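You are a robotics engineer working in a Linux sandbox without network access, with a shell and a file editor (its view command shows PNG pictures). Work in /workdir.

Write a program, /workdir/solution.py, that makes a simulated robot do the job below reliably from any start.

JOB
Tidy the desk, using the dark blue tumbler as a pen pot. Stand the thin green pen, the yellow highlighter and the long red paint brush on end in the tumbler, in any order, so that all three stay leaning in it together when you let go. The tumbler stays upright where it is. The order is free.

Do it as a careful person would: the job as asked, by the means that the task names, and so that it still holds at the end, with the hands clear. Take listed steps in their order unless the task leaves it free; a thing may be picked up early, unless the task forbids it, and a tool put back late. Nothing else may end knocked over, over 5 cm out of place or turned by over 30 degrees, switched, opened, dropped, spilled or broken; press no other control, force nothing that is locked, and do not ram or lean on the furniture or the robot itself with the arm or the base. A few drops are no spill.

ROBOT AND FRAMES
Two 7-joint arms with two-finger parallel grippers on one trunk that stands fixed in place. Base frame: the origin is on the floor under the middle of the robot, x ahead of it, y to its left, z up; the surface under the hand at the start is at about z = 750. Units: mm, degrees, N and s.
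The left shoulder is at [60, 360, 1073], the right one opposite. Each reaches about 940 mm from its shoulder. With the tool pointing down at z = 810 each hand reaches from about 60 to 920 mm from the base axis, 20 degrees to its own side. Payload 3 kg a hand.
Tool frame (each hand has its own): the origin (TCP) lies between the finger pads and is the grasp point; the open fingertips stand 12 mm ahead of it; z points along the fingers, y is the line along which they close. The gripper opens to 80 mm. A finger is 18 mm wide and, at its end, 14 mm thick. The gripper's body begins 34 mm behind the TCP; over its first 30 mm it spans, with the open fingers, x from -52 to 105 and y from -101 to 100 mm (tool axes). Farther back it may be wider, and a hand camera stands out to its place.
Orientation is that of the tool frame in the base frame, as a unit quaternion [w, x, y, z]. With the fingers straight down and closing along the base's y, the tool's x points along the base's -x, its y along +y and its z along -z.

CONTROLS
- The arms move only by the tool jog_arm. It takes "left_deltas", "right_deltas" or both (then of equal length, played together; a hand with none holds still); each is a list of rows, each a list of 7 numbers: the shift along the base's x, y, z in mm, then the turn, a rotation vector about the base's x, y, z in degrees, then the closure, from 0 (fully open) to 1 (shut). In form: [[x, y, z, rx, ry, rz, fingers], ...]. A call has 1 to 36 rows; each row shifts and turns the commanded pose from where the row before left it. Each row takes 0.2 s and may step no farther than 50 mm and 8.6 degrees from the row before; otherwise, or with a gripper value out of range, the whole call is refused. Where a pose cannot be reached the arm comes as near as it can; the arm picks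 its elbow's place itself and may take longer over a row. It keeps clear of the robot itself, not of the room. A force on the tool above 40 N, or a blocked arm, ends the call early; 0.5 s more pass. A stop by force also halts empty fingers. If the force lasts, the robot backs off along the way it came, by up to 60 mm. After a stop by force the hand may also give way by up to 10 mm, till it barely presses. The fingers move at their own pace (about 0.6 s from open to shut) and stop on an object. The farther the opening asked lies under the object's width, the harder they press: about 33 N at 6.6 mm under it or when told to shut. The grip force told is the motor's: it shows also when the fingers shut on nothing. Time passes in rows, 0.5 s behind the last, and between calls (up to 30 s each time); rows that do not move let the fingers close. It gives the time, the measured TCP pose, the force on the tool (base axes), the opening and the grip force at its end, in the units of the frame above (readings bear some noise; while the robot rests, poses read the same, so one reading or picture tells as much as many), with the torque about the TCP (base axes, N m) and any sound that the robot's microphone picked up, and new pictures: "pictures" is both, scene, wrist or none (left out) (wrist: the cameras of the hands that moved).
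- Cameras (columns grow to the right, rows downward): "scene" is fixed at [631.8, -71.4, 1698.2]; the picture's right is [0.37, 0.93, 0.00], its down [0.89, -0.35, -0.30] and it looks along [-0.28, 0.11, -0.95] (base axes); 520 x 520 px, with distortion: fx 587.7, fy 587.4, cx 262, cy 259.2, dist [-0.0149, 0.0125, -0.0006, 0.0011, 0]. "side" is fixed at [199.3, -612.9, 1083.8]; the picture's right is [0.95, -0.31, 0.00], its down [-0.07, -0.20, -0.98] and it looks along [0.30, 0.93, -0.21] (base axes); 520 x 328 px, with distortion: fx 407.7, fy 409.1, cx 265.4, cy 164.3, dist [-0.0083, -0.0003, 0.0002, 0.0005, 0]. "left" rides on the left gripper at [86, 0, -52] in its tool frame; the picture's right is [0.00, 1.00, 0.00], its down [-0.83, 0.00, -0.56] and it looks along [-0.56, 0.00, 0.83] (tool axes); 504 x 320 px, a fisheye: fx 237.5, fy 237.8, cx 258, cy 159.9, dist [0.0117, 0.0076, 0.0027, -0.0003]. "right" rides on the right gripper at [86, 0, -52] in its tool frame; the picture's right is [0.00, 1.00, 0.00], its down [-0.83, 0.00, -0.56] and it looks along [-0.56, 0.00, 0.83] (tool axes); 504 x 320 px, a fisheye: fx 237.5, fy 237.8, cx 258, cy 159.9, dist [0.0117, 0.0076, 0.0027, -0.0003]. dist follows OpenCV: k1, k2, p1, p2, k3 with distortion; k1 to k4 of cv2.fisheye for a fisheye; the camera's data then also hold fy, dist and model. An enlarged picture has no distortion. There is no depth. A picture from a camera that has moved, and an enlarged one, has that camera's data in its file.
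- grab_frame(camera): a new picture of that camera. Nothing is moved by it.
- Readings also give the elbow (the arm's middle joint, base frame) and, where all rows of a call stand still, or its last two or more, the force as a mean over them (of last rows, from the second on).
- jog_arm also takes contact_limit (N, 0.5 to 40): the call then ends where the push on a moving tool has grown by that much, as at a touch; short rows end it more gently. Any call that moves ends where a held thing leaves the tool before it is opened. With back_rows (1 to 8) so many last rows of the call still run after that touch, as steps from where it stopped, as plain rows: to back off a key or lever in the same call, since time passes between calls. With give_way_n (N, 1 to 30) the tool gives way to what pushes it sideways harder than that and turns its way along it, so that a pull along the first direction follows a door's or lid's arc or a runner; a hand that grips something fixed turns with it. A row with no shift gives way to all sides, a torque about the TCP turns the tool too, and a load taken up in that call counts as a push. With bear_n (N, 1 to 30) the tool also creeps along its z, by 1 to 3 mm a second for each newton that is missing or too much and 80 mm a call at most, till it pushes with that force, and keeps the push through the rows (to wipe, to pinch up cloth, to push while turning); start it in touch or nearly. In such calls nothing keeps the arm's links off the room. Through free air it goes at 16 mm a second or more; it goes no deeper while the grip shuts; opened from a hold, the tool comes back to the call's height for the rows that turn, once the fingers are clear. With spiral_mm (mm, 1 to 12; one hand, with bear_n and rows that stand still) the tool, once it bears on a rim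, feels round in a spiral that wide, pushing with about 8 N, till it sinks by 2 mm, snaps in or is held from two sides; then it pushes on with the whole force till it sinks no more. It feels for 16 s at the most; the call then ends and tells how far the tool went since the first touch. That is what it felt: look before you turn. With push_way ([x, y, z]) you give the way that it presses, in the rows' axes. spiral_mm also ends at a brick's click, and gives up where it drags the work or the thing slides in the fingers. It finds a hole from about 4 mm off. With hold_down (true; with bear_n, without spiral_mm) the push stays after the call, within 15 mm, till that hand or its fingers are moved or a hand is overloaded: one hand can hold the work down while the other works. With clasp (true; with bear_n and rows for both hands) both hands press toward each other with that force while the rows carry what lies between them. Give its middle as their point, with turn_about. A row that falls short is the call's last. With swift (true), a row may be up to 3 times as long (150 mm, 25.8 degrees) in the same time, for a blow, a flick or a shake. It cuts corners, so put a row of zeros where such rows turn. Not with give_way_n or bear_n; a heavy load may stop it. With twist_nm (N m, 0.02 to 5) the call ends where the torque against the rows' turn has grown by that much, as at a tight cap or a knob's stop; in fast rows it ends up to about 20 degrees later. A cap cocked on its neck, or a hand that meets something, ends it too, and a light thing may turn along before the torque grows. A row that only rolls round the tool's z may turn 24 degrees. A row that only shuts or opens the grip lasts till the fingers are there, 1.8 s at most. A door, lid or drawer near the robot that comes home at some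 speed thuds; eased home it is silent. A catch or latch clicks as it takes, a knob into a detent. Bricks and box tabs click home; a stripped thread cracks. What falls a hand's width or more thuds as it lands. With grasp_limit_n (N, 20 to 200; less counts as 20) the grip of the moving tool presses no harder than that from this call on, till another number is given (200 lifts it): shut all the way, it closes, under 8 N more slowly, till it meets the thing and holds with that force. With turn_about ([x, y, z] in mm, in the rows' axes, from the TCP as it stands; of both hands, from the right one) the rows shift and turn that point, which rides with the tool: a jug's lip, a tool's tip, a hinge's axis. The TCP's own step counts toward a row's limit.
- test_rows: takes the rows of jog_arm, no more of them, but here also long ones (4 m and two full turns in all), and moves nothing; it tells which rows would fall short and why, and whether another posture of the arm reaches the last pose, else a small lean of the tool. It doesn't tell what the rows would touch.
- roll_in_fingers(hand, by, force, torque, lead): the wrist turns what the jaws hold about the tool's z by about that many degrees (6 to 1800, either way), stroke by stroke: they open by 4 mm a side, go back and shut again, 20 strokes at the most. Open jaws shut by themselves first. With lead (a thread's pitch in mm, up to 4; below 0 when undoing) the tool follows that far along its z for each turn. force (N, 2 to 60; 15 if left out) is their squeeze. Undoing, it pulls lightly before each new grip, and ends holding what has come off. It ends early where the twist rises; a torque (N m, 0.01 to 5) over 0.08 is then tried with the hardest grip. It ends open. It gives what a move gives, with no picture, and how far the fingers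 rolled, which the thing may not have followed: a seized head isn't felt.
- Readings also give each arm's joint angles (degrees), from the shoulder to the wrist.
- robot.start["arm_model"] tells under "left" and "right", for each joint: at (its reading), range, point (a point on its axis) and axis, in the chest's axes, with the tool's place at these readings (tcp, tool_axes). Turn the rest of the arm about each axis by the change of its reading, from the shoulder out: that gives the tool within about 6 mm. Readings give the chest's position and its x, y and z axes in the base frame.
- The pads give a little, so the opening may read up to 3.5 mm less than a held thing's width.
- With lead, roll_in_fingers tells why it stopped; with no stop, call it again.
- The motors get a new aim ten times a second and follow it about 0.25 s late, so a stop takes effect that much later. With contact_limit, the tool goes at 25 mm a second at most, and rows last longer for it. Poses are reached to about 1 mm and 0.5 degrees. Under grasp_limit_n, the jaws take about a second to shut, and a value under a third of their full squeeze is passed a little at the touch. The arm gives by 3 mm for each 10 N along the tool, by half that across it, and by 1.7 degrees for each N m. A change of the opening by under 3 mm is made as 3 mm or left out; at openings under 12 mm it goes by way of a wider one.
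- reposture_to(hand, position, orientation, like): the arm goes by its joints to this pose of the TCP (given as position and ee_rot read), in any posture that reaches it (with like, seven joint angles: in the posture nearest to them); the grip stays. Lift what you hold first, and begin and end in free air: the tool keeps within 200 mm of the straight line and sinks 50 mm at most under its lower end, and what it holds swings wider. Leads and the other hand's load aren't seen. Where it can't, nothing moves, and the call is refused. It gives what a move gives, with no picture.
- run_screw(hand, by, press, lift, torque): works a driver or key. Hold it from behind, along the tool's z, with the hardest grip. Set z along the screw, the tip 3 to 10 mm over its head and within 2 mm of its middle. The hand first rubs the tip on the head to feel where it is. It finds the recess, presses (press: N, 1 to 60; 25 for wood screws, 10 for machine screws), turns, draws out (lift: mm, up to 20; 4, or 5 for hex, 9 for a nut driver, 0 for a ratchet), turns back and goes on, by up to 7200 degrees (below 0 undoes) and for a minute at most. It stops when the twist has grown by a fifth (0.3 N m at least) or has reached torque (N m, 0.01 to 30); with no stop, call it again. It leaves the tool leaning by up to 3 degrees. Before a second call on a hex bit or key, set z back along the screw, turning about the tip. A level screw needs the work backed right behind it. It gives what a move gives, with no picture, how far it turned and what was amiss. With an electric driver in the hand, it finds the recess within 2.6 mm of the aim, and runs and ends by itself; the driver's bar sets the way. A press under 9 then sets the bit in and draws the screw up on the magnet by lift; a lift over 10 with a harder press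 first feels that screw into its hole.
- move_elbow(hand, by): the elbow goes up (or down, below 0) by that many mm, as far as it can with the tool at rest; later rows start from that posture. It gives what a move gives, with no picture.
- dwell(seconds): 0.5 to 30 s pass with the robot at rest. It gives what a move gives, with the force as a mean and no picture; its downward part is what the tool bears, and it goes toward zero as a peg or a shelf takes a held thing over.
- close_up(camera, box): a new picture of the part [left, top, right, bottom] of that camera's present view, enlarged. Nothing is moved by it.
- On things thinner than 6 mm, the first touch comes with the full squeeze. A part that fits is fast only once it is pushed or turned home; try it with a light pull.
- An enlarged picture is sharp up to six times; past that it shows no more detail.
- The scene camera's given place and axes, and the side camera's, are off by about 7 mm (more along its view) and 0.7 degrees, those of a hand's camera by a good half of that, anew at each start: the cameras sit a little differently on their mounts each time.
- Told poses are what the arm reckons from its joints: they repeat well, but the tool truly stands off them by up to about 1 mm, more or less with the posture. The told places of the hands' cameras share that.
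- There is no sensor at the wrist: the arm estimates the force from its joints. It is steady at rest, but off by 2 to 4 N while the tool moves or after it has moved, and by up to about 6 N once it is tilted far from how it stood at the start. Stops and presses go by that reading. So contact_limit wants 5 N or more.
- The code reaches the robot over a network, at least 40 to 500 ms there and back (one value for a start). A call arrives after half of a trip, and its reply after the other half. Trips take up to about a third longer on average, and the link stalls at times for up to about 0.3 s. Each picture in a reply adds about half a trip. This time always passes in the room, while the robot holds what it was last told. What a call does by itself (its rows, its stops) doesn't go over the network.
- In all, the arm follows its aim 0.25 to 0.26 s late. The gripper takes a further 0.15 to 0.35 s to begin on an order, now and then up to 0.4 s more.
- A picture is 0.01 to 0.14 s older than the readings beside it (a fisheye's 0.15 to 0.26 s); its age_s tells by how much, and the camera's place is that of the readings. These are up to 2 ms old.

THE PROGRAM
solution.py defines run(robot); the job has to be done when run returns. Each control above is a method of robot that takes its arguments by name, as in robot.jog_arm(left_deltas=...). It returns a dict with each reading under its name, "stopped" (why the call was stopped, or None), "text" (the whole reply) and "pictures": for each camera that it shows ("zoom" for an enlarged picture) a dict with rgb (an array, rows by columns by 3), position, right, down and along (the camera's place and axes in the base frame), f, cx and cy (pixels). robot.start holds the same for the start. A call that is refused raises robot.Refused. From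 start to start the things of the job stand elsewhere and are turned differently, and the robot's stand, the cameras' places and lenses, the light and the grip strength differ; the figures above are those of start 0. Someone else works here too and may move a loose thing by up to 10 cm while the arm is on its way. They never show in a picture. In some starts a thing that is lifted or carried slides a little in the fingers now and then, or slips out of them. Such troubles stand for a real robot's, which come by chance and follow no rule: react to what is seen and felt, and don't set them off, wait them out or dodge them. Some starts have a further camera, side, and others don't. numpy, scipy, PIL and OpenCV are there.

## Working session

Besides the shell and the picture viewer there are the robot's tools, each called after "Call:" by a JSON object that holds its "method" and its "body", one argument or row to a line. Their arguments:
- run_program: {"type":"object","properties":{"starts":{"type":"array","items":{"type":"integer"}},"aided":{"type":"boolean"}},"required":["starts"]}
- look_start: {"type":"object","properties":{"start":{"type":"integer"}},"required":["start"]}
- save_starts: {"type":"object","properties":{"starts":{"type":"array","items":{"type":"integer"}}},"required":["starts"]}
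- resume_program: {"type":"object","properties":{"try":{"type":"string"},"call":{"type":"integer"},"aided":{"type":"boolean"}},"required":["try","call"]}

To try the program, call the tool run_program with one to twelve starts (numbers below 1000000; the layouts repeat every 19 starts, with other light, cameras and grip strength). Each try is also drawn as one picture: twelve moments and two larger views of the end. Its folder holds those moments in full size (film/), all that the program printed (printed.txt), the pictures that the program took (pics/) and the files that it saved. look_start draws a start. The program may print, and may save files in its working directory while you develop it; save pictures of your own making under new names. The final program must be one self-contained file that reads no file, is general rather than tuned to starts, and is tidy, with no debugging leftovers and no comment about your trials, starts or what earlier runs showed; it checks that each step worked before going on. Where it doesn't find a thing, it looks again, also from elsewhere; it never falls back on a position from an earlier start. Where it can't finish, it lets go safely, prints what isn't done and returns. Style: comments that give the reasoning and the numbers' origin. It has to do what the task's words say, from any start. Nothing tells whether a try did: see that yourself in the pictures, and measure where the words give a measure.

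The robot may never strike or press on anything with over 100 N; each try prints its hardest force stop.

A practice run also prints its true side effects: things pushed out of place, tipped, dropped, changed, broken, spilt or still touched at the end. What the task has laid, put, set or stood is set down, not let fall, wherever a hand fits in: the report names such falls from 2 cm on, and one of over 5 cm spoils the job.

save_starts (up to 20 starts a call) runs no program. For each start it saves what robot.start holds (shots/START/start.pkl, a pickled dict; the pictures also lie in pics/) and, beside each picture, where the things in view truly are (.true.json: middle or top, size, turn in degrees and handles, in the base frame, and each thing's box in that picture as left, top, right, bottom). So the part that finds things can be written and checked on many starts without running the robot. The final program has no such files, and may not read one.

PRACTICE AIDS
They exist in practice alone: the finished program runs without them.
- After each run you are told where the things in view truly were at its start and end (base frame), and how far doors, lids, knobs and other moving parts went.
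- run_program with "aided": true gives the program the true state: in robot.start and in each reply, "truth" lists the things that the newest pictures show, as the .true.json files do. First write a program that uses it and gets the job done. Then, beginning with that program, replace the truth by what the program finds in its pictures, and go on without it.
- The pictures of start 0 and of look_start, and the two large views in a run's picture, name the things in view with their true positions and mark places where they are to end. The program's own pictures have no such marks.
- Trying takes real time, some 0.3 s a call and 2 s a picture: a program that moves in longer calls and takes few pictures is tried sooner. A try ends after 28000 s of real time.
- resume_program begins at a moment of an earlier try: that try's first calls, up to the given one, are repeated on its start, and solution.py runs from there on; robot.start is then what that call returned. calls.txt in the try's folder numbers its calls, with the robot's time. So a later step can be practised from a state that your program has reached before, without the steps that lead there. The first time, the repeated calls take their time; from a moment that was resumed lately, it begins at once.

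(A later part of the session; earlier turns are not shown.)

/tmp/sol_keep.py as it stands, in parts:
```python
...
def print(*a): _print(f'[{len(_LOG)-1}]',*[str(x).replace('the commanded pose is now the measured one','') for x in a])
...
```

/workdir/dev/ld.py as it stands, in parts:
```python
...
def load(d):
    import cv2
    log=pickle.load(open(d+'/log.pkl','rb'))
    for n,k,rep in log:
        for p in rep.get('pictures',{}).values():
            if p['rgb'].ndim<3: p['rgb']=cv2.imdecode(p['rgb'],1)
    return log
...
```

Call:
{"method": "run_program", "body": {
  "starts": [3800,3801,3802,3803,3804,3805,3806,3807,3808,3809]
}}

```text
start 3800: the program ran to its end; ended at 377 s after 220 calls; force stops 0; side effects: none; picture: runs/016_start3800/film.png
truly, at the start (base frame, mm): pen middle [409.0, -28.0, 755.0], turned -72.0 degrees; travel tumbler middle [638.0, 39.0, 808.0], turned -101.0 degrees; highlighter middle [455.0, 135.0, 758.0], turned -7.0 degrees; paint brush middle [422.0, 180.0, 756.0], turned 0.0 degrees; lower boom arm middle [700.0, -156.0, 1029.0], turned to -0.0 degrees (shut -25.0, open 20.0); upper boom arm middle [698.0, 132.0, 1251.0], turned to -0.0 degrees (shut -20.0, open 45.0); microphone middle [700.0, 547.0, 1174.0], turned to -0.0 degrees (shut -35.0, open 35.0); computer mouse middle [515.0, 462.0, 773.0], turned -82.0 degrees; leather wallet middle [713.0, 164.0, 757.0]; boom swivel middle [700.0, -165.0, 806.0], turned to -0.0 degrees (shut -20.0, open 75.0); knotted sock middle [699.0, -161.0, 780.0]; black keyboard plus key middle [557.0, 623.0, 774.0], slid to -0.0 (shut 0.0, open 4.0); black keyboard number pad minus key middle [576.0, 624.0, 774.0], slid to -0.0 (shut 0.0, open 4.0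); black keyboard calc key middle [538.0, 623.0, 774.0], slid to -0.0 (shut 0.0, open 4.0); black keyboard rec key middle [595.0, 624.0, 774.0], slid to -0.0 (shut 0.0, open 4.0); black keyboard number pad enter key middle [519.0, 622.0, 774.0], slid to -0.0 (shut 0.0, open 4.0)
truly, at the end (base frame, mm): pen middle [652.0, 43.0, 818.0], turned 131.0 degrees; travel tumbler middle [638.0, 39.0, 808.0], turned -101.0 degrees; highlighter middle [645.0, 30.0, 814.0], turned -48.0 degrees; paint brush middle [644.0, 37.0, 843.0], turned -31.0 degrees; lower boom arm middle [700.0, -156.0, 1029.0], turned to -0.0 degrees (shut -25.0, open 20.0); microphone middle [700.0, 547.0, 1174.0], turned to -0.0 degrees (shut -35.0, open 35.0); computer mouse middle [515.0, 462.0, 773.0], turned -82.0 degrees; black keyboard mute key middle [500.0, 622.0, 774.0], slid to -0.0 (shut 0.0, open 4.0); black keyboard number pad enter key middle [519.0, 622.0, 774.0], slid to -0.0 (shut 0.0, open 4.0); black keyboard calc key middle [538.0, 623.0, 774.0], slid to -0.0 (shut 0.0, open 4.0); black keyboard number pad dot key middle [499.0, 641.0, 774.0], slid to -0.0 (shut 0.0, open 4.0); boom swivel middle [700.0, -165.0, 806.0], turned to -0.0 degrees (shut -20.0, open 75.0); upper boom arm middle [698.0, 132.0, 1251.0], turned to -0.0 degrees (shut -20.0, open 45.0); black keyboard number pad three key middle [518.0, 641.0, 774.0], slid to -0.0 (shut 0.0, open 4.0); black keyboard plus key middle [557.0, 623.0, 774.0], slid to -0.0 (shut 0.0, open 4.0); black keyboard number pad six key middle [537.0, 642.0, 774.0], slid to -0.0 (shut 0.0, open 4.0)
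truly, parts that move: lower boom arm turns from -25 (shut) to 20 (open) degrees: -0 at the start, -0 to -0 on the way, -0 at the end; upper boom arm turns from -20 (shut) to 45 (open) degrees: -0 at the start, -0 to -0 on the way, -0 at the end; microphone turns from -35 (shut) to 35 (open) degrees: -0 at the start, -0 to -0 on the way, -0 at the end; boom swivel turns from -20 (shut) to 75 (open) degrees: -0 at the start, -0 to -0 on the way, -0 at the end; black keyboard plus key slides from 0 (shut) to 4 (open) mm: -0 at the start, -0 to -0 on the way, -0 at the end; black keyboard number pad minus key slides from 0 (shut) to 4 (open) mm: -0 at the start, -0 to -0 on the way, -0 at the end; black keyboard calc key slides from 0 (shut) to 4 (open) mm: -0 at the start, -0 to -0 on the way, -0 at the end; black keyboard rec key slides from 0 (shut) to 4 (open) mm: -0 at the start, -0 to -0 on the way, -0 at the end
Done: all three stand in the tumbler.

start 3801: the program ran to its end; ended at 317 s after 234 calls; force stops 0; side effects: none; picture: runs/016_start3801/film.png
truly, at the start (base frame, mm): pen middle [459.0, -73.0, 755.0], turned -59.0 degrees; travel tumbler middle [554.0, 163.0, 808.0], turned 71.0 degrees; highlighter middle [350.0, 24.0, 758.0], turned -69.0 degrees; paint brush middle [367.0, 200.0, 756.0], turned 172.0 degrees; microphone middle [650.0, 497.0, 1174.0], turned to -0.0 degrees (shut -35.0, open 35.0); upper boom arm middle [648.0, 82.0, 1251.0], turned to -0.0 degrees (shut -20.0, open 45.0); lower boom arm middle [650.0, -206.0, 1029.0], turned to -0.0 degrees (shut -25.0, open 20.0); computer mouse middle [465.0, 412.0, 773.0], turned -82.0 degrees; boom swivel middle [650.0, -215.0, 806.0], turned to -0.0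 degrees (shut -20.0, open 75.0); black keyboard number pad minus key middle [526.0, 574.0, 774.0], slid to -0.0 (shut 0.0, open 4.0); black keyboard plus key middle [507.0, 573.0, 774.0], slid to -0.0 (shut 0.0, open 4.0); black keyboard rec key middle [545.0, 574.0, 774.0], slid to -0.0 (shut 0.0, open 4.0); black keyboard calc key middle [488.0, 573.0, 774.0], slid to -0.0 (shut 0.0, open 4.0); knotted sock middle [649.0, -211.0, 780.0]; black keyboard number pad enter key middle [469.0, 572.0, 774.0], slid to -0.0 (shut 0.0, open 4.0); black keyboard mute key middle [450.0, 572.0, 774.0], slid to -0.0 (shut 0.0, open 4.0)
truly, at the end (base frame, mm): pen middle [549.0, 174.0, 818.0], turned -7.0 degrees; travel tumbler middle [554.0, 163.0, 808.0], turned 71.0 degrees; highlighter middle [559.0, 156.0, 814.0], turned -54.0 degrees; paint brush middle [552.0, 140.0, 841.0], turned -53.0 degrees; lower boom arm middle [650.0, -206.0, 1029.0], turned to -0.0 degrees (shut -25.0, open 20.0); microphone middle [650.0, 497.0, 1174.0], turned to -0.0 degrees (shut -35.0, open 35.0); mouse wheel middle [495.0, 416.0, 784.0], turned to 0.0 degrees (shut 0.0, open 360.0); computer mouse middle [465.0, 412.0, 773.0], turned -82.0 degrees; black keyboard mute key middle [450.0, 572.0, 774.0], slid to -0.0 (shut 0.0, open 4.0); black keyboard number pad enter key middle [469.0, 572.0, 774.0], slid to -0.0 (shut 0.0, open 4.0); boom swivel middle [650.0, -215.0, 806.0], turned to -0.0 degrees (shut -20.0, open 75.0); black keyboard calc key middle [488.0, 573.0, 774.0], slid to -0.0 (shut 0.0, open 4.0); black keyboard number pad dot key middle [450.0, 591.0, 774.0], slid to -0.0 (shut 0.0, open 4.0); black keyboard plus key middle [507.0, 573.0, 774.0], slid to -0.0 (shut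 0.0, open 4.0); black keyboard number pad three key middle [469.0, 591.0, 774.0], slid to -0.0 (shut 0.0, open 4.0); black keyboard number pad minus key middle [526.0, 574.0, 774.0], slid to -0.0 (shut 0.0, open 4.0)
truly, parts that move: microphone turns from -35 (shut) to 35 (open) degrees: -0 at the start, -0 to -0 on the way, -0 at the end; upper boom arm turns from -20 (shut) to 45 (open) degrees: -0 at the start, -0 to -0 on the way, -0 at the end; lower boom arm turns from -25 (shut) to 20 (open) degrees: -0 at the start, -0 to -0 on the way, -0 at the end; boom swivel turns from -20 (shut) to 75 (open) degrees: -0 at the start, -0 to -0 on the way, -0 at the end; black keyboard number pad minus key slides from 0 (shut) to 4 (open) mm: -0 at the start, -0 to -0 on the way, -0 at the end; black keyboard plus key slides from 0 (shut) to 4 (open) mm: -0 at the start, -0 to -0 on the way, -0 at the end; black keyboard rec key slides from 0 (shut) to 4 (open) mm: -0 at the start, -0 to -0 on the way, -0 at the end; black keyboard calc key slides from 0 (shut) to 4 (open) mm: -0 at the start, -0 to -0 on the way, -0 at the end
Done: all three stand in the tumbler.

start 3802: the program ran to its end; ended at 483 s after 325 calls; force stops 0; side effects: none; picture: runs/016_start3802/film.png
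truly, at the start (base frame, mm): pen middle [340.0, 67.0, 755.0], turned 106.0 degrees; travel tumbler middle [512.0, -5.0, 808.0], turned -138.0 degrees; highlighter middle [519.0, 131.0, 758.0], turned -56.0 degrees; paint brush middle [445.0, 253.0, 756.0], turned 9.0 degrees; lower boom arm middle [650.0, -156.0, 1029.0], turned to -0.0 degrees (shut -25.0, open 20.0); upper boom arm middle [648.0, 132.0, 1251.0], turned to -0.0 degrees (shut -20.0, open 45.0); microphone middle [650.0, 547.0, 1174.0], turned to -0.0 degrees (shut -35.0, open 35.0); boom swivel middle [650.0, -165.0, 806.0], turned to -0.0 degrees (shut -20.0, open 75.0); knotted sock middle [649.0, -161.0, 780.0]; mouse wheel middle [495.0, 466.0, 784.0], turned to 0.0 degrees (shut 0.0, open 360.0); computer mouse middle [465.0, 462.0, 773.0], turned -82.0 degrees
truly, at the end (base frame, mm): pen middle [507.0, -9.0, 817.0], turned -1.0 degrees; travel tumbler middle [512.0, -5.0, 808.0], turned -138.0 degrees; highlighter middle [512.0, 6.0, 814.0], turned -117.0 degrees; paint brush middle [531.0, -18.0, 842.0], turned 10.0 degrees; lower boom arm middle [650.0, -156.0, 1029.0], turned to -0.0 degrees (shut -25.0, open 20.0); microphone middle [650.0, 547.0, 1174.0], turned to -0.0 degrees (shut -35.0, open 35.0); mouse wheel middle [495.0, 466.0, 784.0], turned to 0.0 degrees (shut 0.0, open 360.0); computer mouse middle [465.0, 462.0, 773.0], turned -82.0 degrees; boom swivel middle [650.0, -165.0, 806.0], turned to -0.0 degrees (shut -20.0, open 75.0); upper boom arm middle [648.0, 132.0, 1251.0], turned to -0.0 degrees (shut -20.0, open 45.0); black keyboard mute key middle [450.0, 622.0, 774.0], slid to -0.0 (shut 0.0, open 4.0); black keyboard number pad enter key middle [469.0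, 622.0, 774.0], slid to -0.0 (shut 0.0, open 4.0); black keyboard calc key middle [488.0, 623.0, 774.0], slid to -0.0 (shut 0.0, open 4.0); black keyboard plus key middle [507.0, 623.0, 774.0], slid to -0.0 (shut 0.0, open 4.0); black keyboard number pad dot key middle [450.0, 641.0, 774.0], slid to -0.0 (shut 0.0, open 4.0); knotted sock middle [649.0, -161.0, 780.0]
truly, parts that move: lower boom arm turns from -25 (shut) to 20 (open) degrees: -0 at the start, -0 to -0 on the way, -0 at the end; upper boom arm turns from -20 (shut) to 45 (open) degrees: -0 at the start, -0 to -0 on the way, -0 at the end; microphone turns from -35 (shut) to 35 (open) degrees: -0 at the start, -0 to -0 on the way, -0 at the end; boom swivel turns from -20 (shut) to 75 (open) degrees: -0 at the start, -0 to -0 on the way, -0 at the end; mouse wheel turns from 0 (shut) to 360 (open) degrees: 0 at the start, 0 to 0 on the way, 0 at the end; black keyboard mute key slides from 0 (shut) to 4 (open) mm: -0 at the start, -0 to -0 on the way, -0 at the end; black keyboard number pad enter key slides from 0 (shut) to 4 (open) mm: -0 at the start, -0 to -0 on the way, -0 at the end; black keyboard calc key slides from 0 (shut) to 4 (open) mm: -0 at the start, -0 to -0 on the way, -0 at the end
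Fetching the pen: stopped in row 4 (left hand): the held thing left the tool; the commanded pose is now the measured one
Fetching the pen: stopped in row 4 (left hand): the held thing left the tool; the commanded pose is now the measured one
Done: all three stand in the tumbler.

start 3803: the program ran to its end; ended at 392 s after 296 calls; force stops 0; side effects: none; picture: runs/016_start3803/film.png
truly, at the start (base frame, mm): pen middle [374.0, -125.0, 755.0], turned 88.0 degrees; travel tumbler middle [471.0, 17.0, 808.0], turned 76.0 degrees; highlighter middle [351.0, 70.0, 758.0], turned -162.0 degrees; paint brush middle [372.0, 130.0, 756.0], turned 0.0 degrees; microphone middle [650.0, 497.0, 1174.0], turned to -0.0 degrees (shut -35.0, open 35.0); lower boom arm middle [650.0, -206.0, 1029.0], turned to -0.0 degrees (shut -25.0, open 20.0); upper boom arm middle [648.0, 82.0, 1251.0], turned to -0.0 degrees (shut -20.0, open 45.0); boom swivel middle [650.0, -215.0, 806.0], turned to -0.0 degrees (shut -20.0, open 75.0); computer mouse middle [465.0, 412.0, 773.0], turned -82.0 degrees; knotted sock middle [649.0, -211.0, 780.0]
truly, at the end (base frame, mm): pen middle [473.0, 33.0, 820.0], turned -49.0 degrees; travel tumbler middle [471.0, 17.0, 808.0], turned 76.0 degrees; highlighter middle [474.0, 6.0, 814.0], turned -60.0 degrees; paint brush middle [472.0, 11.0, 843.0], turned -65.0 degrees; lower boom arm middle [650.0, -206.0, 1029.0], turned to -0.0 degrees (shut -25.0, open 20.0); microphone middle [650.0, 497.0, 1174.0], turned to -0.0 degrees (shut -35.0, open 35.0); mouse wheel middle [495.0, 416.0, 784.0], turned to 0.0 degrees (shut 0.0, open 360.0); computer mouse middle [465.0, 412.0, 773.0], turned -82.0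 degrees; black keyboard mute key middle [450.0, 572.0, 774.0], slid to -0.0 (shut 0.0, open 4.0); black keyboard number pad enter key middle [469.0, 572.0, 774.0], slid to -0.0 (shut 0.0, open 4.0); boom swivel middle [650.0, -215.0, 806.0], turned to -0.0 degrees (shut -20.0, open 75.0); black keyboard calc key middle [488.0, 573.0, 774.0], slid to -0.0 (shut 0.0, open 4.0); black keyboard number pad dot key middle [449.0, 591.0, 774.0], slid to -0.0 (shut 0.0, open 4.0); black keyboard plus key middle [507.0, 573.0, 774.0], slid to -0.0 (shut 0.0, open 4.0); black keyboard number pad three key middle [468.0, 591.0, 774.0], slid to -0.0 (shut 0.0, open 4.0); black keyboard number pad minus key middle [526.0, 574.0, 774.0], slid to -0.0 (shut 0.0, open 4.0)
truly, parts that move: microphone turns from -35 (shut) to 35 (open) degrees: -0 at the start, -0 to -0 on the way, -0 at the end; lower boom arm turns from -25 (shut) to 20 (open) degrees: -0 at the start, -0 to -0 on the way, -0 at the end; upper boom arm turns from -20 (shut) to 45 (open) degrees: -0 at the start, -0 to -0 on the way, -0 at the end; boom swivel turns from -20 (shut) to 75 (open) degrees: -0 at the start, -0 to -0 on the way, -0 at the end; black keyboard mute key slides from 0 (shut) to 4 (open) mm: -0 at the start, -0 to -0 on the way, -0 at the end; black keyboard number pad enter key slides from 0 (shut) to 4 (open) mm: -0 at the start, -0 to -0 on the way, -0 at the end; black keyboard calc key slides from 0 (shut) to 4 (open) mm: -0 at the start, -0 to -0 on the way, -0 at the end; black keyboard number pad dot key slides from 0 (shut) to 4 (open) mm: -0 at the start, -0 to -0 on the way, -0 at the end
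Done: all three stand in the tumbler.

start 3804: the program ran to its end; ended at 430 s after 348 calls; force stops 0; side effects: none; picture: runs/016_start3804/film.png
truly, at the start (base frame, mm): pen middle [352.0, -6.0, 755.0], turned -121.0 degrees; travel tumbler middle [523.0, 51.0, 808.0], turned 140.0 degrees; highlighter middle [537.0, -72.0, 758.0], turned 145.0 degrees; paint brush middle [372.0, 130.0, 756.0], turned 0.0 degrees; lower boom arm middle [650.0, -206.0, 1029.0], turned to -0.0 degrees (shut -25.0, open 20.0); upper boom arm middle [648.0, 82.0, 1251.0], turned to -0.0 degrees (shut -20.0, open 45.0); boom swivel middle [650.0, -215.0, 806.0], turned to -0.0 degrees (shut -20.0, open 75.0); knotted sock middle [649.0, -211.0, 780.0]; microphone middle [650.0, 497.0, 1174.0], turned to -0.0 degrees (shut -35.0, open 35.0); knotted sock middle [563.0, -227.0, 696.0]; computer mouse middle [465.0, 412.0, 773.0], turned -82.0 degrees; leather wallet middle [663.0, 113.0, 757.0]
truly, at the end (base frame, mm): pen middle [511.0, 57.0, 818.0], turned -90.0 degrees; travel tumbler middle [523.0, 51.0, 808.0], turned 140.0 degrees; highlighter middle [528.0, 64.0, 815.0], turned 57.0 degrees; paint brush middle [505.0, 43.0, 840.0], turned 172.0 degrees; lower boom arm middle [650.0, -206.0, 1029.0], turned to -0.0 degrees (shut -25.0, open 20.0); microphone middle [650.0, 497.0, 1174.0], turned to -0.0 degrees (shut -35.0, open 35.0); mouse wheel middle [495.0, 416.0, 784.0], turned to 0.0 degrees (shut 0.0, open 360.0); computer mouse middle [465.0, 412.0, 773.0], turned -82.0 degrees; black keyboard mute key middle [450.0, 572.0, 774.0], slid to -0.0 (shut 0.0, open 4.0); black keyboard number pad enter key middle [469.0, 572.0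, 774.0], slid to -0.0 (shut 0.0, open 4.0); boom swivel middle [650.0, -215.0, 806.0], turned to -0.0 degrees (shut -20.0, open 75.0); black keyboard calc key middle [488.0, 573.0, 774.0], slid to -0.0 (shut 0.0, open 4.0); black keyboard number pad dot key middle [450.0, 591.0, 774.0], slid to -0.0 (shut 0.0, open 4.0); black keyboard plus key middle [507.0, 573.0, 774.0], slid to -0.0 (shut 0.0, open 4.0); black keyboard number pad three key middle [469.0, 591.0, 774.0], slid to -0.0 (shut 0.0, open 4.0); black keyboard number pad minus key middle [526.0, 574.0, 774.0], slid to -0.0 (shut 0.0, open 4.0)
truly, parts that move: lower boom arm turns from -25 (shut) to 20 (open) degrees: -0 at the start, -0 to -0 on the way, -0 at the end; upper boom arm turns from -20 (shut) to 45 (open) degrees: -0 at the start, -0 to -0 on the way, -0 at the end; boom swivel turns from -20 (shut) to 75 (open) degrees: -0 at the start, -0 to -0 on the way, -0 at the end; microphone turns from -35 (shut) to 35 (open) degrees: -0 at the start, -0 to -0 on the way, -0 at the end; black keyboard mute key slides from 0 (shut) to 4 (open) mm: -0 at the start, -0 to -0 on the way, -0 at the end; black keyboard number pad enter key slides from 0 (shut) to 4 (open) mm: -0 at the start, -0 to -0 on the way, -0 at the end; black keyboard calc key slides from 0 (shut) to 4 (open) mm: -0 at the start, -0 to -0 on the way, -0 at the end; black keyboard number pad dot key slides from 0 (shut) to 4 (open) mm: -0 at the start, -0 to -0 on the way, -0 at the end
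Done: all three stand in the tumbler.

start 3805: the program ran to its end; ended at 553 s after 427 calls; force stops 0; side effects: none; picture: runs/016_start3805/film.png
truly, at the start (base frame, mm): pen middle [385.0, 187.0, 755.0], turned 6.0 degrees; travel tumbler middle [529.0, 173.0, 808.0], turned 89.0 degrees; highlighter middle [583.0, -25.0, 758.0], turned -157.0 degrees; paint brush middle [441.0, 74.0, 756.0], turned -4.0 degrees; microphone middle [650.0, 497.0, 1174.0], turned to -0.0 degrees (shut -35.0, open 35.0); lower boom arm middle [650.0, -206.0, 1029.0], turned to -0.0 degrees (shut -25.0, open 20.0); upper boom arm middle [648.0, 82.0, 1251.0], turned to -0.0 degrees (shut -20.0, open 45.0); boom swivel middle [650.0, -215.0, 806.0], turned to -0.0 degrees (shut -20.0, open 75.0); knotted sock middle [649.0, -211.0, 780.0]; computer mouse middle [465.0, 412.0, 773.0], turned -82.0 degrees; knotted sock middle [563.0, -227.0, 696.0]; black keyboard plus key middle [507.0, 573.0, 774.0], slid to -0.0 (shut 0.0, open 4.0); black keyboard number pad minus key middle [526.0, 574.0, 774.0], slid to -0.0 (shut 0.0, open 4.0); black keyboard calc key middle [488.0, 573.0, 774.0], slid to -0.0 (shut 0.0, open 4.0); black keyboard rec key middle [545.0, 574.0, 774.0], slid to -0.0 (shut 0.0, open 4.0); black keyboard number pad enter key middle [469.0, 572.0, 774.0], slid to -0.0 (shut 0.0, open 4.0)
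truly, at the end (base frame, mm): pen middle [531.0, 186.0, 818.0], turned -43.0 degrees; travel tumbler middle [529.0, 173.0, 808.0], turned 89.0 degrees; highlighter middle [533.0, 164.0, 814.0], turned 117.0 degrees; paint brush middle [526.0, 164.0, 845.0], turned -23.0 degrees; lower boom arm middle [650.0, -206.0, 1029.0], turned to -0.0 degrees (shut -25.0, open 20.0); microphone middle [650.0, 497.0, 1174.0], turned to -0.0 degrees (shut -35.0, open 35.0); mouse wheel middle [495.0, 416.0, 784.0], turned to 0.0 degrees (shut 0.0, open 360.0); computer mouse middle [465.0, 412.0, 773.0], turned -82.0 degrees; black keyboard mute key middle [450.0, 572.0, 774.0], slid to -0.0 (shut 0.0, open 4.0); black keyboard number pad enter key middle [469.0, 572.0, 774.0], slid to -0.0 (shut 0.0, open 4.0); boom swivel middle [650.0, -215.0, 806.0], turned to -0.0 degrees (shut -20.0, open 75.0); black keyboard calc key middle [488.0, 573.0, 774.0], slid to -0.0 (shut 0.0, open 4.0); black keyboard number pad dot key middle [450.0, 591.0, 774.0], slid to -0.0 (shut 0.0, open 4.0); black keyboard plus key middle [507.0, 573.0, 774.0], slid to -0.0 (shut 0.0, open 4.0); black keyboard number pad three key middle [469.0, 591.0, 774.0], slid to -0.0 (shut 0.0, open 4.0); black keyboard number pad six key middle [488.0, 592.0, 774.0], slid to -0.0 (shut 0.0, open 4.0)
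truly, parts that move: microphone turns from -35 (shut) to 35 (open) degrees: -0 at the start, -0 to -0 on the way, -0 at the end; lower boom arm turns from -25 (shut) to 20 (open) degrees: -0 at the start, -0 to -0 on the way, -0 at the end; upper boom arm turns from -20 (shut) to 45 (open) degrees: -0 at the start, -0 to -0 on the way, -0 at the end; boom swivel turns from -20 (shut) to 75 (open) degrees: -0 at the start, -0 to -0 on the way, -0 at the end; black keyboard plus key slides from 0 (shut) to 4 (open) mm: -0 at the start, -0 to -0 on the way, -0 at the end; black keyboard number pad minus key slides from 0 (shut) to 4 (open) mm: -0 at the start, -0 to -0 on the way, -0 at the end; black keyboard calc key slides from 0 (shut) to 4 (open) mm: -0 at the start, -0 to -0 on the way, -0 at the end; black keyboard rec key slides from 0 (shut) to 4 (open) mm: -0 at the start, -0 to -0 on the way, -0 at the end
Fetching the highlighter: the highlighter is not where it was seen
Fetching the highlighter: stopped in row 3 (left hand): the held thing left the tool; the commanded pose is now the measured one
Fetching the highlighter: stopped in row 4 (left hand): the held thing left the tool; the commanded pose is now the measured one
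Done: all three stand in the tumbler.

start 3806: the program ran to its end; ended at 481 s after 307 calls; force stops 0; side effects: none; picture: runs/016_start3806/film.png
truly, at the start (base frame, mm): pen middle [343.0, -95.0, 755.0], turned 90.0 degrees; travel tumbler middle [423.0, 30.0, 808.0], turned 27.0 degrees; highlighter middle [559.0, -38.0, 758.0], turned -53.0 degrees; paint brush middle [434.0, 155.0, 756.0], turned -172.0 degrees; upper boom arm middle [648.0, 32.0, 1251.0], turned to -0.0 degrees (shut -20.0, open 45.0); lower boom arm middle [650.0, -256.0, 1029.0], turned to -0.0 degrees (shut -25.0, open 20.0); microphone middle [650.0, 447.0, 1174.0], turned to -0.0 degrees (shut -35.0, open 35.0); boom swivel middle [650.0, -265.0, 806.0], turned to -0.0 degrees (shut -20.0, open 75.0); computer mouse middle [465.0, 362.0, 773.0], turned -82.0 degrees
truly, at the end (base frame, mm): pen middle [423.0, 28.0, 818.0], turned -164.0 degrees; travel tumbler middle [419.0, 22.0, 808.0], turned 30.0 degrees; highlighter middle [428.0, 15.0, 814.0], turned -47.0 degrees; paint brush middle [402.0, 33.0, 840.0], turned 115.0 degrees; lower boom arm middle [650.0, -256.0, 1029.0], turned to -0.0 degrees (shut -25.0, open 20.0); microphone middle [650.0, 447.0, 1174.0], turned to -0.0 degrees (shut -35.0, open 35.0); mouse wheel middle [495.0, 366.0, 784.0], turned to 0.0 degrees (shut 0.0, open 360.0); computer mouse middle [465.0, 362.0, 773.0], turned -82.0 degrees; black keyboard mute key middle [450.0, 522.0, 774.0], slid to -0.0 (shut 0.0, open 4.0); black keyboard number pad enter key middle [469.0, 522.0, 774.0], slid to -0.0 (shut 0.0, open 4.0); black keyboard calc key middle [488.0, 523.0, 774.0], slid to -0.0 (shut 0.0, open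 4.0); black keyboard number pad dot key middle [449.0, 541.0, 774.0], slid to -0.0 (shut 0.0, open 4.0); black keyboard number pad three key middle [468.0, 541.0, 774.0], slid to -0.0 (shut 0.0, open 4.0); black keyboard plus key middle [507.0, 523.0, 774.0], slid to -0.0 (shut 0.0, open 4.0); black keyboard number pad six key middle [487.0, 542.0, 774.0], slid to -0.0 (shut 0.0, open 4.0); black keyboard number pad minus key middle [526.0, 524.0, 774.0], slid to -0.0 (shut 0.0, open 4.0)
truly, parts that move: upper boom arm turns from -20 (shut) to 45 (open) degrees: -0 at the start, -0 to -0 on the way, -0 at the end; lower boom arm turns from -25 (shut) to 20 (open) degrees: -0 at the start, -0 to -0 on the way, -0 at the end; microphone turns from -35 (shut) to 35 (open) degrees: -0 at the start, -0 to -0 on the way, -0 at the end; boom swivel turns from -20 (shut) to 75 (open) degrees: -0 at the start, -0 to -0 on the way, -0 at the end; black keyboard mute key slides from 0 (shut) to 4 (open) mm: -0 at the start, -0 to -0 on the way, -0 at the end; black keyboard number pad enter key slides from 0 (shut) to 4 (open) mm: -0 at the start, -0 to -0 on the way, -0 at the end; black keyboard calc key slides from 0 (shut) to 4 (open) mm: -0 at the start, -0 to -0 on the way, -0 at the end; black keyboard number pad dot key slides from 0 (shut) to 4 (open) mm: -0 at the start, -0 to -0 on the way, -0 at the end
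Fetching the highlighter: the highlighter is not where it was seen
Done: all three stand in the tumbler.

start 3807: the program ran to its end; ended at 438 s after 315 calls; force stops 0; side effects: none; picture: runs/016_start3807/film.png
truly, at the start (base frame, mm): pen middle [492.0, 89.0, 755.0], turned -9.0 degrees; travel tumbler middle [547.0, 234.0, 808.0], turned -85.0 degrees; highlighter middle [491.0, -68.0, 758.0], turned 4.0 degrees; paint brush middle [372.0, 180.0, 756.0], turned 0.0 degrees; microphone middle [650.0, 547.0, 1174.0], turned to -0.0 degrees (shut -35.0, open 35.0); lower boom arm middle [650.0, -156.0, 1029.0], turned to -0.0 degrees (shut -25.0, open 20.0); upper boom arm middle [648.0, 132.0, 1251.0], turned to -0.0 degrees (shut -20.0, open 45.0); computer mouse middle [465.0, 462.0, 773.0], turned -82.0 degrees; boom swivel middle [650.0, -165.0, 806.0], turned to -0.0 degrees (shut -20.0, open 75.0); black keyboard calc key middle [488.0, 623.0, 774.0], slid to -0.0 (shut 0.0, open 4.0); black keyboard plus key middle [507.0, 623.0, 774.0], slid to -0.0 (shut 0.0, open 4.0); black keyboard number pad enter key middle [469.0, 622.0, 774.0], slid to -0.0 (shut 0.0, open 4.0); black keyboard number pad minus key middle [526.0, 624.0, 774.0], slid to -0.0 (shut 0.0, open 4.0); black keyboard mute key middle [450.0, 622.0, 774.0], slid to -0.0 (shut 0.0, open 4.0); black keyboard rec key middle [545.0, 624.0, 774.0], slid to -0.0 (shut 0.0, open 4.0); black keyboard number pad six key middle [488.0, 642.0, 774.0], slid to -0.0 (shut 0.0, open 4.0)
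truly, at the end (base frame, mm): pen middle [540.0, 241.0, 817.0], turned 1.0 degrees; travel tumbler middle [546.0, 234.0, 808.0], turned -85.0 degrees; highlighter middle [552.0, 224.0, 814.0], turned 122.0 degrees; paint brush middle [547.0, 227.0, 844.0], turned -19.0 degrees; lower boom arm middle [650.0, -156.0, 1029.0], turned to -0.0 degrees (shut -25.0, open 20.0); microphone middle [650.0, 547.0, 1174.0], turned to -0.0 degrees (shut -35.0, open 35.0); mouse wheel middle [495.0, 466.0, 784.0], turned to 0.0 degrees (shut 0.0, open 360.0); computer mouse middle [465.0, 462.0, 773.0], turned -82.0 degrees; upper boom arm middle [648.0, 132.0, 1251.0], turned to -0.0 degrees (shut -20.0, open 45.0); boom swivel middle [650.0, -165.0, 806.0], turned to -0.0 degrees (shut -20.0, open 75.0); black keyboard mute key middle [450.0, 622.0, 774.0], slid to -0.0 (shut 0.0, open 4.0); black keyboard number pad enter key middle [469.0, 622.0, 774.0], slid to -0.0 (shut 0.0, open 4.0); black keyboard calc key middle [488.0, 623.0, 774.0], slid to -0.0 (shut 0.0, open 4.0); black keyboard plus key middle [507.0, 623.0, 774.0], slid to -0.0 (shut 0.0, open 4.0); black keyboard number pad dot key middle [450.0, 641.0, 774.0], slid to -0.0 (shut 0.0, open 4.0); knotted sock middle [649.0, -161.0, 780.0]
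truly, parts that move: microphone turns from -35 (shut) to 35 (open) degrees: -0 at the start, -0 to -0 on the way, -0 at the end; lower boom arm turns from -25 (shut) to 20 (open) degrees: -0 at the start, -0 to -0 on the way, -0 at the end; upper boom arm turns from -20 (shut) to 45 (open) degrees: -0 at the start, -0 to -0 on the way, -0 at the end; boom swivel turns from -20 (shut) to 75 (open) degrees: -0 at the start, -0 to -0 on the way, -0 at the end; black keyboard calc key slides from 0 (shut) to 4 (open) mm: -0 at the start, -0 to -0 on the way, -0 at the end; black keyboard plus key slides from 0 (shut) to 4 (open) mm: -0 at the start, -0 to -0 on the way, -0 at the end; black keyboard number pad enter key slides from 0 (shut) to 4 (open) mm: -0 at the start, -0 to -0 on the way, -0 at the end; black keyboard number pad minus key slides from 0 (shut) to 4 (open) mm: -0 at the start, -0 to -0 on the way, -0 at the end
Fetching the paint brush: stopped in row 15 (right hand): the held thing left the tool; the commanded pose is now the measured one
Done: all three stand in the tumbler.

start 3808: the program ran to its end; ended at 318 s after 251 calls; force stops 0; side effects: none; picture: runs/016_start3808/film.png
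truly, at the start (base frame, mm): pen middle [404.0, -22.0, 755.0], turned 114.0 degrees; travel tumbler middle [656.0, -53.0, 808.0], turned -112.0 degrees; highlighter middle [530.0, -97.0, 758.0], turned 124.0 degrees; paint brush middle [422.0, 80.0, 756.0], turned 0.0 degrees; lower boom arm middle [700.0, -256.0, 1029.0], turned to -0.0 degrees (shut -25.0, open 20.0); upper boom arm middle [698.0, 32.0, 1251.0], turned to -0.0 degrees (shut -20.0, open 45.0); microphone middle [700.0, 447.0, 1174.0], turned to -0.0 degrees (shut -35.0, open 35.0); boom swivel middle [700.0, -265.0, 806.0], turned to -0.0 degrees (shut -20.0, open 75.0); knotted sock middle [699.0, -261.0, 780.0]; knotted sock middle [613.0, -277.0, 696.0]; computer mouse middle [515.0, 362.0, 773.0], turned -82.0 degrees; leather wallet middle [713.0, 63.0, 757.0]
truly, at the end (base frame, mm): pen middle [660.0, -66.0, 819.0], turned 48.0 degrees; travel tumbler middle [655.0, -54.0, 808.0], turned -112.0 degrees; highlighter middle [659.0, -44.0, 814.0], turned 73.0 degrees; paint brush middle [654.0, -48.0, 843.0], turned 50.0 degrees; lower boom arm middle [700.0, -256.0, 1029.0], turned to -0.0 degrees (shut -25.0, open 20.0); microphone middle [700.0, 447.0, 1174.0], turned to -0.0 degrees (shut -35.0, open 35.0); mouse wheel middle [545.0, 366.0, 784.0], turned to 0.0 degrees (shut 0.0, open 360.0); computer mouse middle [515.0, 362.0, 773.0], turned -82.0 degrees; black keyboard mute key middle [500.0, 522.0, 774.0], slid to -0.0 (shut 0.0, open 4.0); black keyboard number pad enter key middle [519.0, 522.0, 774.0], slid to -0.0 (shut 0.0, open 4.0); black keyboard number pad dot key middle [500.0, 541.0, 774.0], slid to -0.0 (shut 0.0, open 4.0); black keyboard calc key middle [538.0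, 523.0, 774.0], slid to -0.0 (shut 0.0, open 4.0); black keyboard number pad three key middle [519.0, 541.0, 774.0], slid to -0.0 (shut 0.0, open 4.0); black keyboard number pad zero key middle [499.0, 560.0, 774.0], slid to -0.0 (shut 0.0, open 4.0); black keyboard plus key middle [557.0, 523.0, 774.0], slid to -0.0 (shut 0.0, open 4.0); black keyboard number pad six key middle [538.0, 542.0, 774.0], slid to -0.0 (shut 0.0, open 4.0)
truly, parts that move: lower boom arm turns from -25 (shut) to 20 (open) degrees: -0 at the start, -0 to -0 on the way, -0 at the end; upper boom arm turns from -20 (shut) to 45 (open) degrees: -0 at the start, -0 to -0 on the way, -0 at the end; microphone turns from -35 (shut) to 35 (open) degrees: -0 at the start, -0 to -0 on the way, -0 at the end; boom swivel turns from -20 (shut) to 75 (open) degrees: -0 at the start, -0 to -0 on the way, -0 at the end; black keyboard mute key slides from 0 (shut) to 4 (open) mm: -0 at the start, -0 to -0 on the way, -0 at the end; black keyboard number pad enter key slides from 0 (shut) to 4 (open) mm: -0 at the start, -0 to -0 on the way, -0 at the end; black keyboard number pad dot key slides from 0 (shut) to 4 (open) mm: -0 at the start, -0 to -0 on the way, -0 at the end; black keyboard calc key slides from 0 (shut) to 4 (open) mm: -0 at the start, -0 to -0 on the way, -0 at the end
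Done: all three stand in the tumbler.

start 3809: the program ran to its end; ended at 612 s after 418 calls; force stops 0; side effects: none; picture: runs/016_start3809/film.png
truly, at the start (base frame, mm): pen middle [410.0, 95.0, 755.0], turned -127.0 degrees; travel tumbler middle [583.0, 121.0, 808.0], turned 92.0 degrees; highlighter middle [532.0, -64.0, 758.0], turned -28.0 degrees; paint brush middle [461.0, 203.0, 756.0], turned -5.0 degrees; lower boom arm middle [700.0, -206.0, 1029.0], turned to -0.0 degrees (shut -25.0, open 20.0); microphone middle [700.0, 497.0, 1174.0], turned to -0.0 degrees (shut -35.0, open 35.0); upper boom arm middle [698.0, 82.0, 1251.0], turned to -0.0 degrees (shut -20.0, open 45.0); boom swivel middle [700.0, -215.0, 806.0], turned to -0.0 degrees (shut -20.0, open 75.0); knotted sock middle [699.0, -211.0, 780.0]; mouse wheel middle [545.0, 416.0, 784.0], turned to 0.0 degrees (shut 0.0, open 360.0); computer mouse middle [515.0, 412.0, 773.0], turned -82.0 degrees; knotted sock middle [613.0, -227.0, 696.0]; studio speaker middle [938.0, 45.0, 930.0], turned -115.0 degrees
truly, at the end (base frame, mm): pen middle [133.0, 126.0, 51.0], turned -27.0 degrees; travel tumbler middle [583.0, 121.0, 808.0], turned 92.0 degrees; highlighter middle [588.0, 132.0, 814.0], turned -116.0 degrees; paint brush middle [600.0, 112.0, 840.0], turned -2.0 degrees; lower boom arm middle [700.0, -206.0, 1029.0], turned to -0.0 degrees (shut -25.0, open 20.0); microphone middle [700.0, 497.0, 1174.0], turned to -0.0 degrees (shut -35.0, open 35.0); mouse wheel middle [545.0, 416.0, 784.0], turned to 0.0 degrees (shut 0.0, open 360.0); computer mouse middle [515.0, 412.0, 773.0], turned -82.0 degrees; black keyboard mute key middle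 [500.0, 572.0, 774.0], slid to -0.0 (shut 0.0, open 4.0); black keyboard number pad enter key middle [519.0, 572.0, 774.0], slid to -0.0 (shut 0.0, open 4.0); black keyboard number pad dot key middle [500.0, 591.0, 774.0], slid to -0.0 (shut 0.0, open 4.0); black keyboard calc key middle [538.0, 573.0, 774.0], slid to -0.0 (shut 0.0, open 4.0); black keyboard number pad three key middle [519.0, 591.0, 774.0], slid to -0.0 (shut 0.0, open 4.0); black keyboard plus key middle [557.0, 573.0, 774.0], slid to -0.0 (shut 0.0, open 4.0); black keyboard number pad zero key middle [499.0, 610.0, 774.0], slid to -0.0 (shut 0.0, open 4.0); black keyboard number pad six key middle [538.0, 592.0, 774.0], slid to -0.0 (shut 0.0, open 4.0)
truly, parts that move: lower boom arm turns from -25 (shut) to 20 (open) degrees: -0 at the start, -0 to -0 on the way, -0 at the end; microphone turns from -35 (shut) to 35 (open) degrees: -0 at the start, -0 to -0 on the way, -0 at the end; upper boom arm turns from -20 (shut) to 45 (open) degrees: -0 at the start, -0 to -0 on the way, -0 at the end; boom swivel turns from -20 (shut) to 75 (open) degrees: -0 at the start, -0 to -0 on the way, -0 at the end; mouse wheel turns from 0 (shut) to 360 (open) degrees: 0 at the start, 0 to 0 on the way, 0 at the end; black keyboard mute key slides from 0 (shut) to 4 (open) mm: -0 at the start, -0 to -0 on the way, -0 at the end; black keyboard number pad enter key slides from 0 (shut) to 4 (open) mm: -0 at the start, -0 to -0 on the way, -0 at the end; black keyboard number pad dot key slides from 0 (shut) to 4 (open) mm: -0 at the start, -0 to -0 on the way, -0 at the end
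Fetching the pen: stopped in row 13 (right hand): the held thing left the tool; the commanded pose is now the measured one
Not done; not seen standing in the tumbler: pen
```

```bash
cd /workdir; ls runs/016_start3809 runs/016_start3809/pics | head -20; head -c 1500 runs/016_start3809/calls.txt; grep -n -i "left the\|thud" runs/016_start3809/calls.txt | cut -c1-300
```

```text
runs/016_start3809:
calls.txt
film
film.png
pics
printed.txt
solution.py

runs/016_start3809/pics:
000_left.json
000_left.png
000_right.json
000_right.png
000_scene.json
000_scene.png
000_side.json
000_side.png
008_left.json
008_left.png
010_right.json
1 3.8 s jog_arm
2 5.0 s move_elbow
3 9.5 s jog_arm
4 10.7 s move_elbow
5 11.9 s dwell
6 12.1 s grab_frame
7 13.3 s dwell
8 13.4 s grab_frame
9 13.7 s test_rows
10 16.7 s jog_arm
11 17.9 s dwell
12 18.2 s grab_frame
13 18.5 s test_rows
14 24.3 s jog_arm
15 25.5 s dwell
16 25.6 s grab_frame
17 25.9 s test_rows
18 29.1 s jog_arm
19 30.2 s dwell
20 30.4 s grab_frame
21 30.6 s test_rows
22 33.1 s jog_arm
23 33.3 s test_rows
24 36.4 s jog_arm
25 37.6 s dwell
26 37.8 s grab_frame
27 38.0 s test_rows
28 43.9 s jog_arm
29 45.0 s dwell
30 45.1 s grab_frame
31 45.4 s test_rows
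32 48.7 s jog_arm
33 50.0 s dwell
34 50.1 s grab_frame
35 50.4 s test_rows
36 52.8 s jog_arm
37 57.9 s dwell
38 58.1 s grab_frame
39 59.3 s dwell
40 59.5 s grab_frame
41 61.3 s jog_arm
42 62.5 s dwell
43 62.6 s close_up
44 64.3 s jog_arm
45 65.5 s dwell
46 65.6 s close_up
47 68.3 s test_rows
48 69.2 s test_rows
49 69.7 s test_rows
50 70.5 s test_rows
51 70.7 s test_rows
52 71.9 s test_rows
53 72.2 s test_rows
54 73.8 s test_rows
55 75.0 s test_rows
56 75.7 s test_rows
57 77.5 s jog_arm
58 82.2 s jog_arm
59 83.3 s dwell
60 83.5 s grab_frame
61 85.0 s jog_arm
62 89.2 s jog_arm
63 90.4 s dwell
64 90.5 s grab_frame
65 92.2 s jog_arm
66 93.7 s jog_arm
67 97.2 s jog_arm
68 98.0 s jog_arm
69 99.2 s dwell
70 99.4 s grab_frame
71 101.4 s jog_arm
72 102.8 s jog_arm
73 104.0 s dwell
74 104.2 s close_up
75 105.4 s dwell
76 105.5 s grab_frame
77 106.9 s test_rows
78 108.2 s jog_arm
79 113.2 s jog_arm
80 114.4 s dwell
81 114.5 
```

View /workdir/runs/016_start3809/film.png

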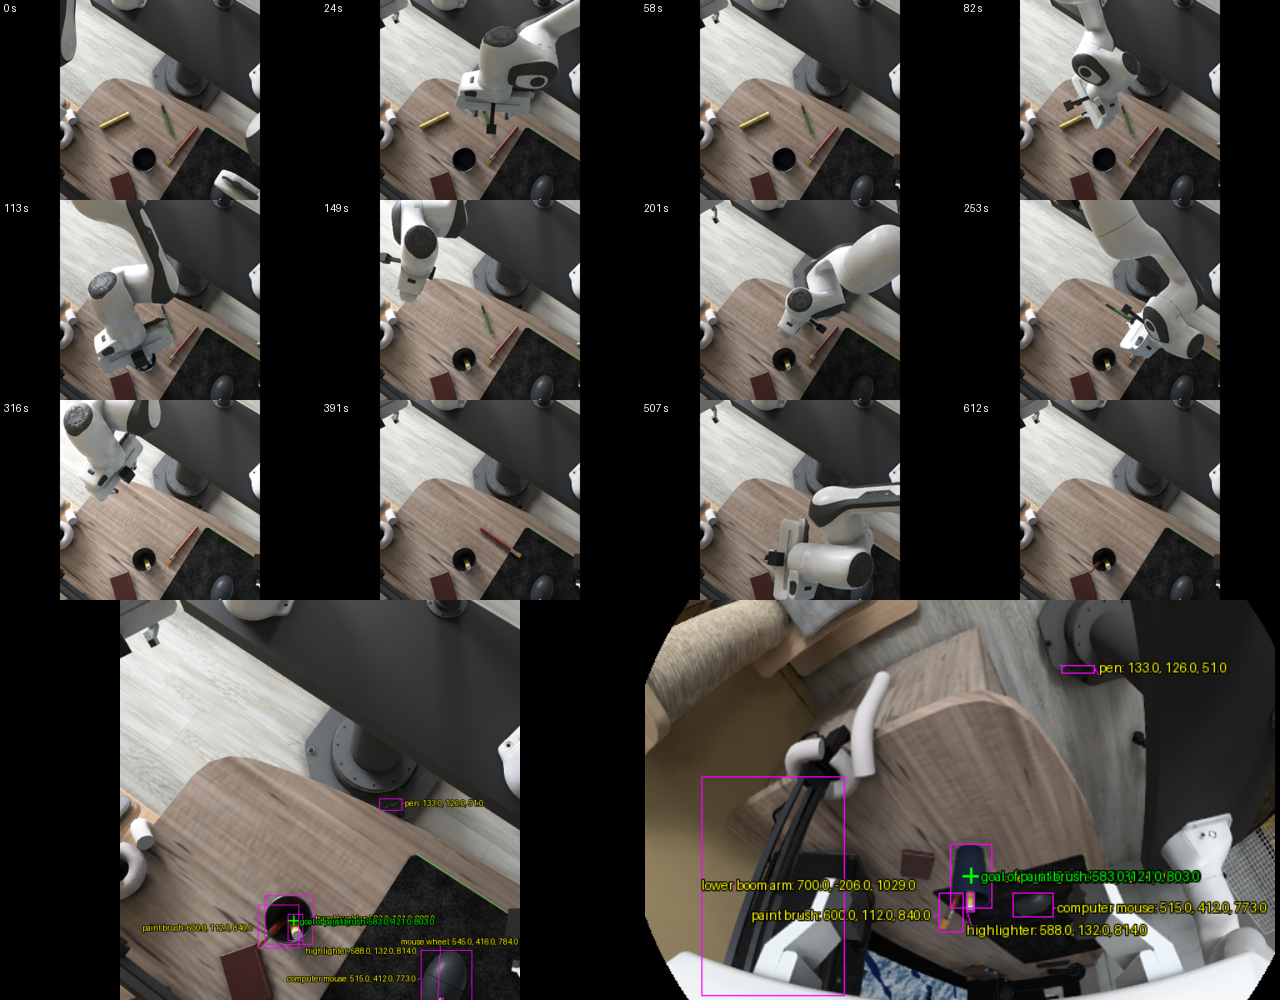

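```bash
cd /workdir; awk '$2>170 && $2<285' runs/016_start3809/calls.txt | grep -v "test_rows\|dwell" | tr '\n' ';'; echo; python3 - <<'E'
import json,glob
for f in sorted(glob.glob('/workdir/runs/016_start3809/pics/*.json')):
    n=int(f.split('/')[-1][:3])
    d=json.load(open(f)); print(f.split('/')[-1][:-5],[round(x) for x in d['position']],end='; ')
E
```

```text
118 170.9 s jog_arm;120 172.2 s grab_frame;121 174.5 s jog_arm;122 178.7 s jog_arm;124 180.1 s grab_frame;125 181.6 s jog_arm;126 182.9 s jog_arm;127 186.7 s jog_arm;128 187.7 s jog_arm;130 189.0 s grab_frame;131 190.8 s jog_arm;132 192.3 s jog_arm;134 196.3 s jog_arm;135 201.2 s jog_arm;136 205.3 s jog_arm;137 206.2 s jog_arm;138 207.4 s jog_arm;139 208.9 s jog_arm;141 212.5 s jog_arm;142 214.2 s jog_arm;144 215.5 s grab_frame;146 216.9 s grab_frame;147 218.6 s jog_arm;149 219.9 s close_up;151 221.3 s close_up;158 228.5 s jog_arm;159 232.6 s jog_arm;161 233.8 s grab_frame;162 235.4 s jog_arm;163 239.6 s jog_arm;165 240.9 s grab_frame;166 242.4 s jog_arm;167 243.7 s jog_arm;168 247.6 s jog_arm;169 248.4 s jog_arm;171 249.7 s grab_frame;172 251.7 s jog_arm;173 253.2 s jog_arm;175 254.6 s close_up;177 256.0 s grab_frame;179 260.1 s jog_arm;180 261.0 s jog_arm;183 268.0 s jog_arm;184 269.8 s jog_arm;186 271.2 s grab_frame;188 272.6 s grab_frame;190 274.2 s close_up;191 275.9 s jog_arm;193 277.2 s close_up;195 282.8 s jog_arm;197 284.1 s grab_frame;
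000_left [430, 379, 1234]; 000_right [520, -176, 1160]; 000_scene [560, 166, 1773]; 000_side [213, -684, 1108]; 008_left [376, 471, 1121]; 010_right [375, -365, 1119]; 015_left [319, 210, 1071]; 020_left [477, 146, 1095]; 025_left [420, 258, 1039]; 032_right [318, -109, 1068]; 037_right [476, -49, 1093]; 042_right [419, -157, 1036]; 047_left [377, 471, 1122]; 049_right [375, -365, 1119]; 052_zoom [360, 470, 1087]; 056_zoom [375, -372, 1074]; 073_right [515, -56, 969]; 078_right [515, -56, 884]; 085_right [516, -56, 860]; 090_zoom [360, 470, 1087]; 092_right [516, -56, 968]; 098_zoom [360, 470, 1087]; 100_right [537, 45, 996]; 105_zoom [360, 470, 1087]; 107_right [536, 45, 1005]; 110_zoom [360, 470, 1087]; 113_right [536, 45, 955]; 128_left [360, 470, 1087]; 130_right [376, -366, 1121]; 133_zoom [360, 470, 1087]; 136_zoom [376, -372, 1074]; 143_left [462, 163, 925]; 148_left [462, 163, 840]; 155_left [464, 165, 816]; 171_left [377, 472, 1123]; 173_right [376, -372, 1074]; 176_zoom [361, 470, 1087]; 178_zoom [376, -372, 1074]; 189_right [421, 88, 970]; 194_right [423, 91, 883]; 200_right [420, 93, 860]; 205_zoom [361, 470, 1087]; 207_right [421, 92, 969]; 217_left [361, 470, 1087]; 219_right [375, -365, 1120]; 221_zoom [361, 470, 1087]; 224_zoom [375, -372, 1074]; 229_left [318, 210, 1070]; 233_left [477, 147, 1094]; 237_left [420, 257, 1039]; 244_right [317, -110, 1068]; 248_right [478, -46, 1093]; 253_right [421, -157, 1036]; 264_left [373, 209, 925]; 268_left [372, 210, 839]; 275_left [374, 211, 816]; 321_left [376, 470, 1123]; 323_right [375, -366, 1119]; 326_zoom [361, 470, 1086]; 329_zoom [376, -372, 1073]; 333_left [318, 210, 1070]; 338_left [479, 148, 1094]; 342_left [420, 258, 1039]; 348_right [317, -111, 1069]; 353_right [478, -47, 1093]; 357_right [419, -157, 1038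]; 372_left [455, 198, 971]; 376_left [456, 196, 886]; 383_left [454, 197, 862]; 388_zoom [376, -372, 1075]; 390_left [453, 197, 971]; 395_zoom [376, -372, 1075]; 397_left [517, 184, 1012]; 401_zoom [376, -372, 1075]; 404_left [539, 188, 1018]; 407_zoom [376, -372, 1075]; 409_left [540, 188, 970]; 423_left [377, 470, 1122]; 425_right [376, -372, 1075]; 428_zoom [361, 471, 1087]; 430_zoom [376, -372, 1075]; 434_left [317, 210, 1071]; 439_left [479, 147, 1095]; 443_left [420, 258, 1039]; 451_right [317, -109, 1068]; 456_right [479, -48, 1092]; 460_right [420, -157, 1037]; 
```

```bash
cd /workdir; cp solution.py dev/final_v4.py; cat > solution.py <<'E'
import numpy as np
from scipy.spatial.transform import Rotation
def run(robot):
    s=robot.start
    w,x,y,z=s['right_ee_rot']
    print(s['right_position'],(Rotation.from_quat([x,y,z,w])*Rotation.from_matrix(np.diag([-1.,1,-1]))).as_euler('ZXY',degrees=True).round(),s['right_opening'],s.get('stopped'))
    print([l for l in s['text'].split('\n') if 'heard' in l])
E
```

```text
(no output)
```

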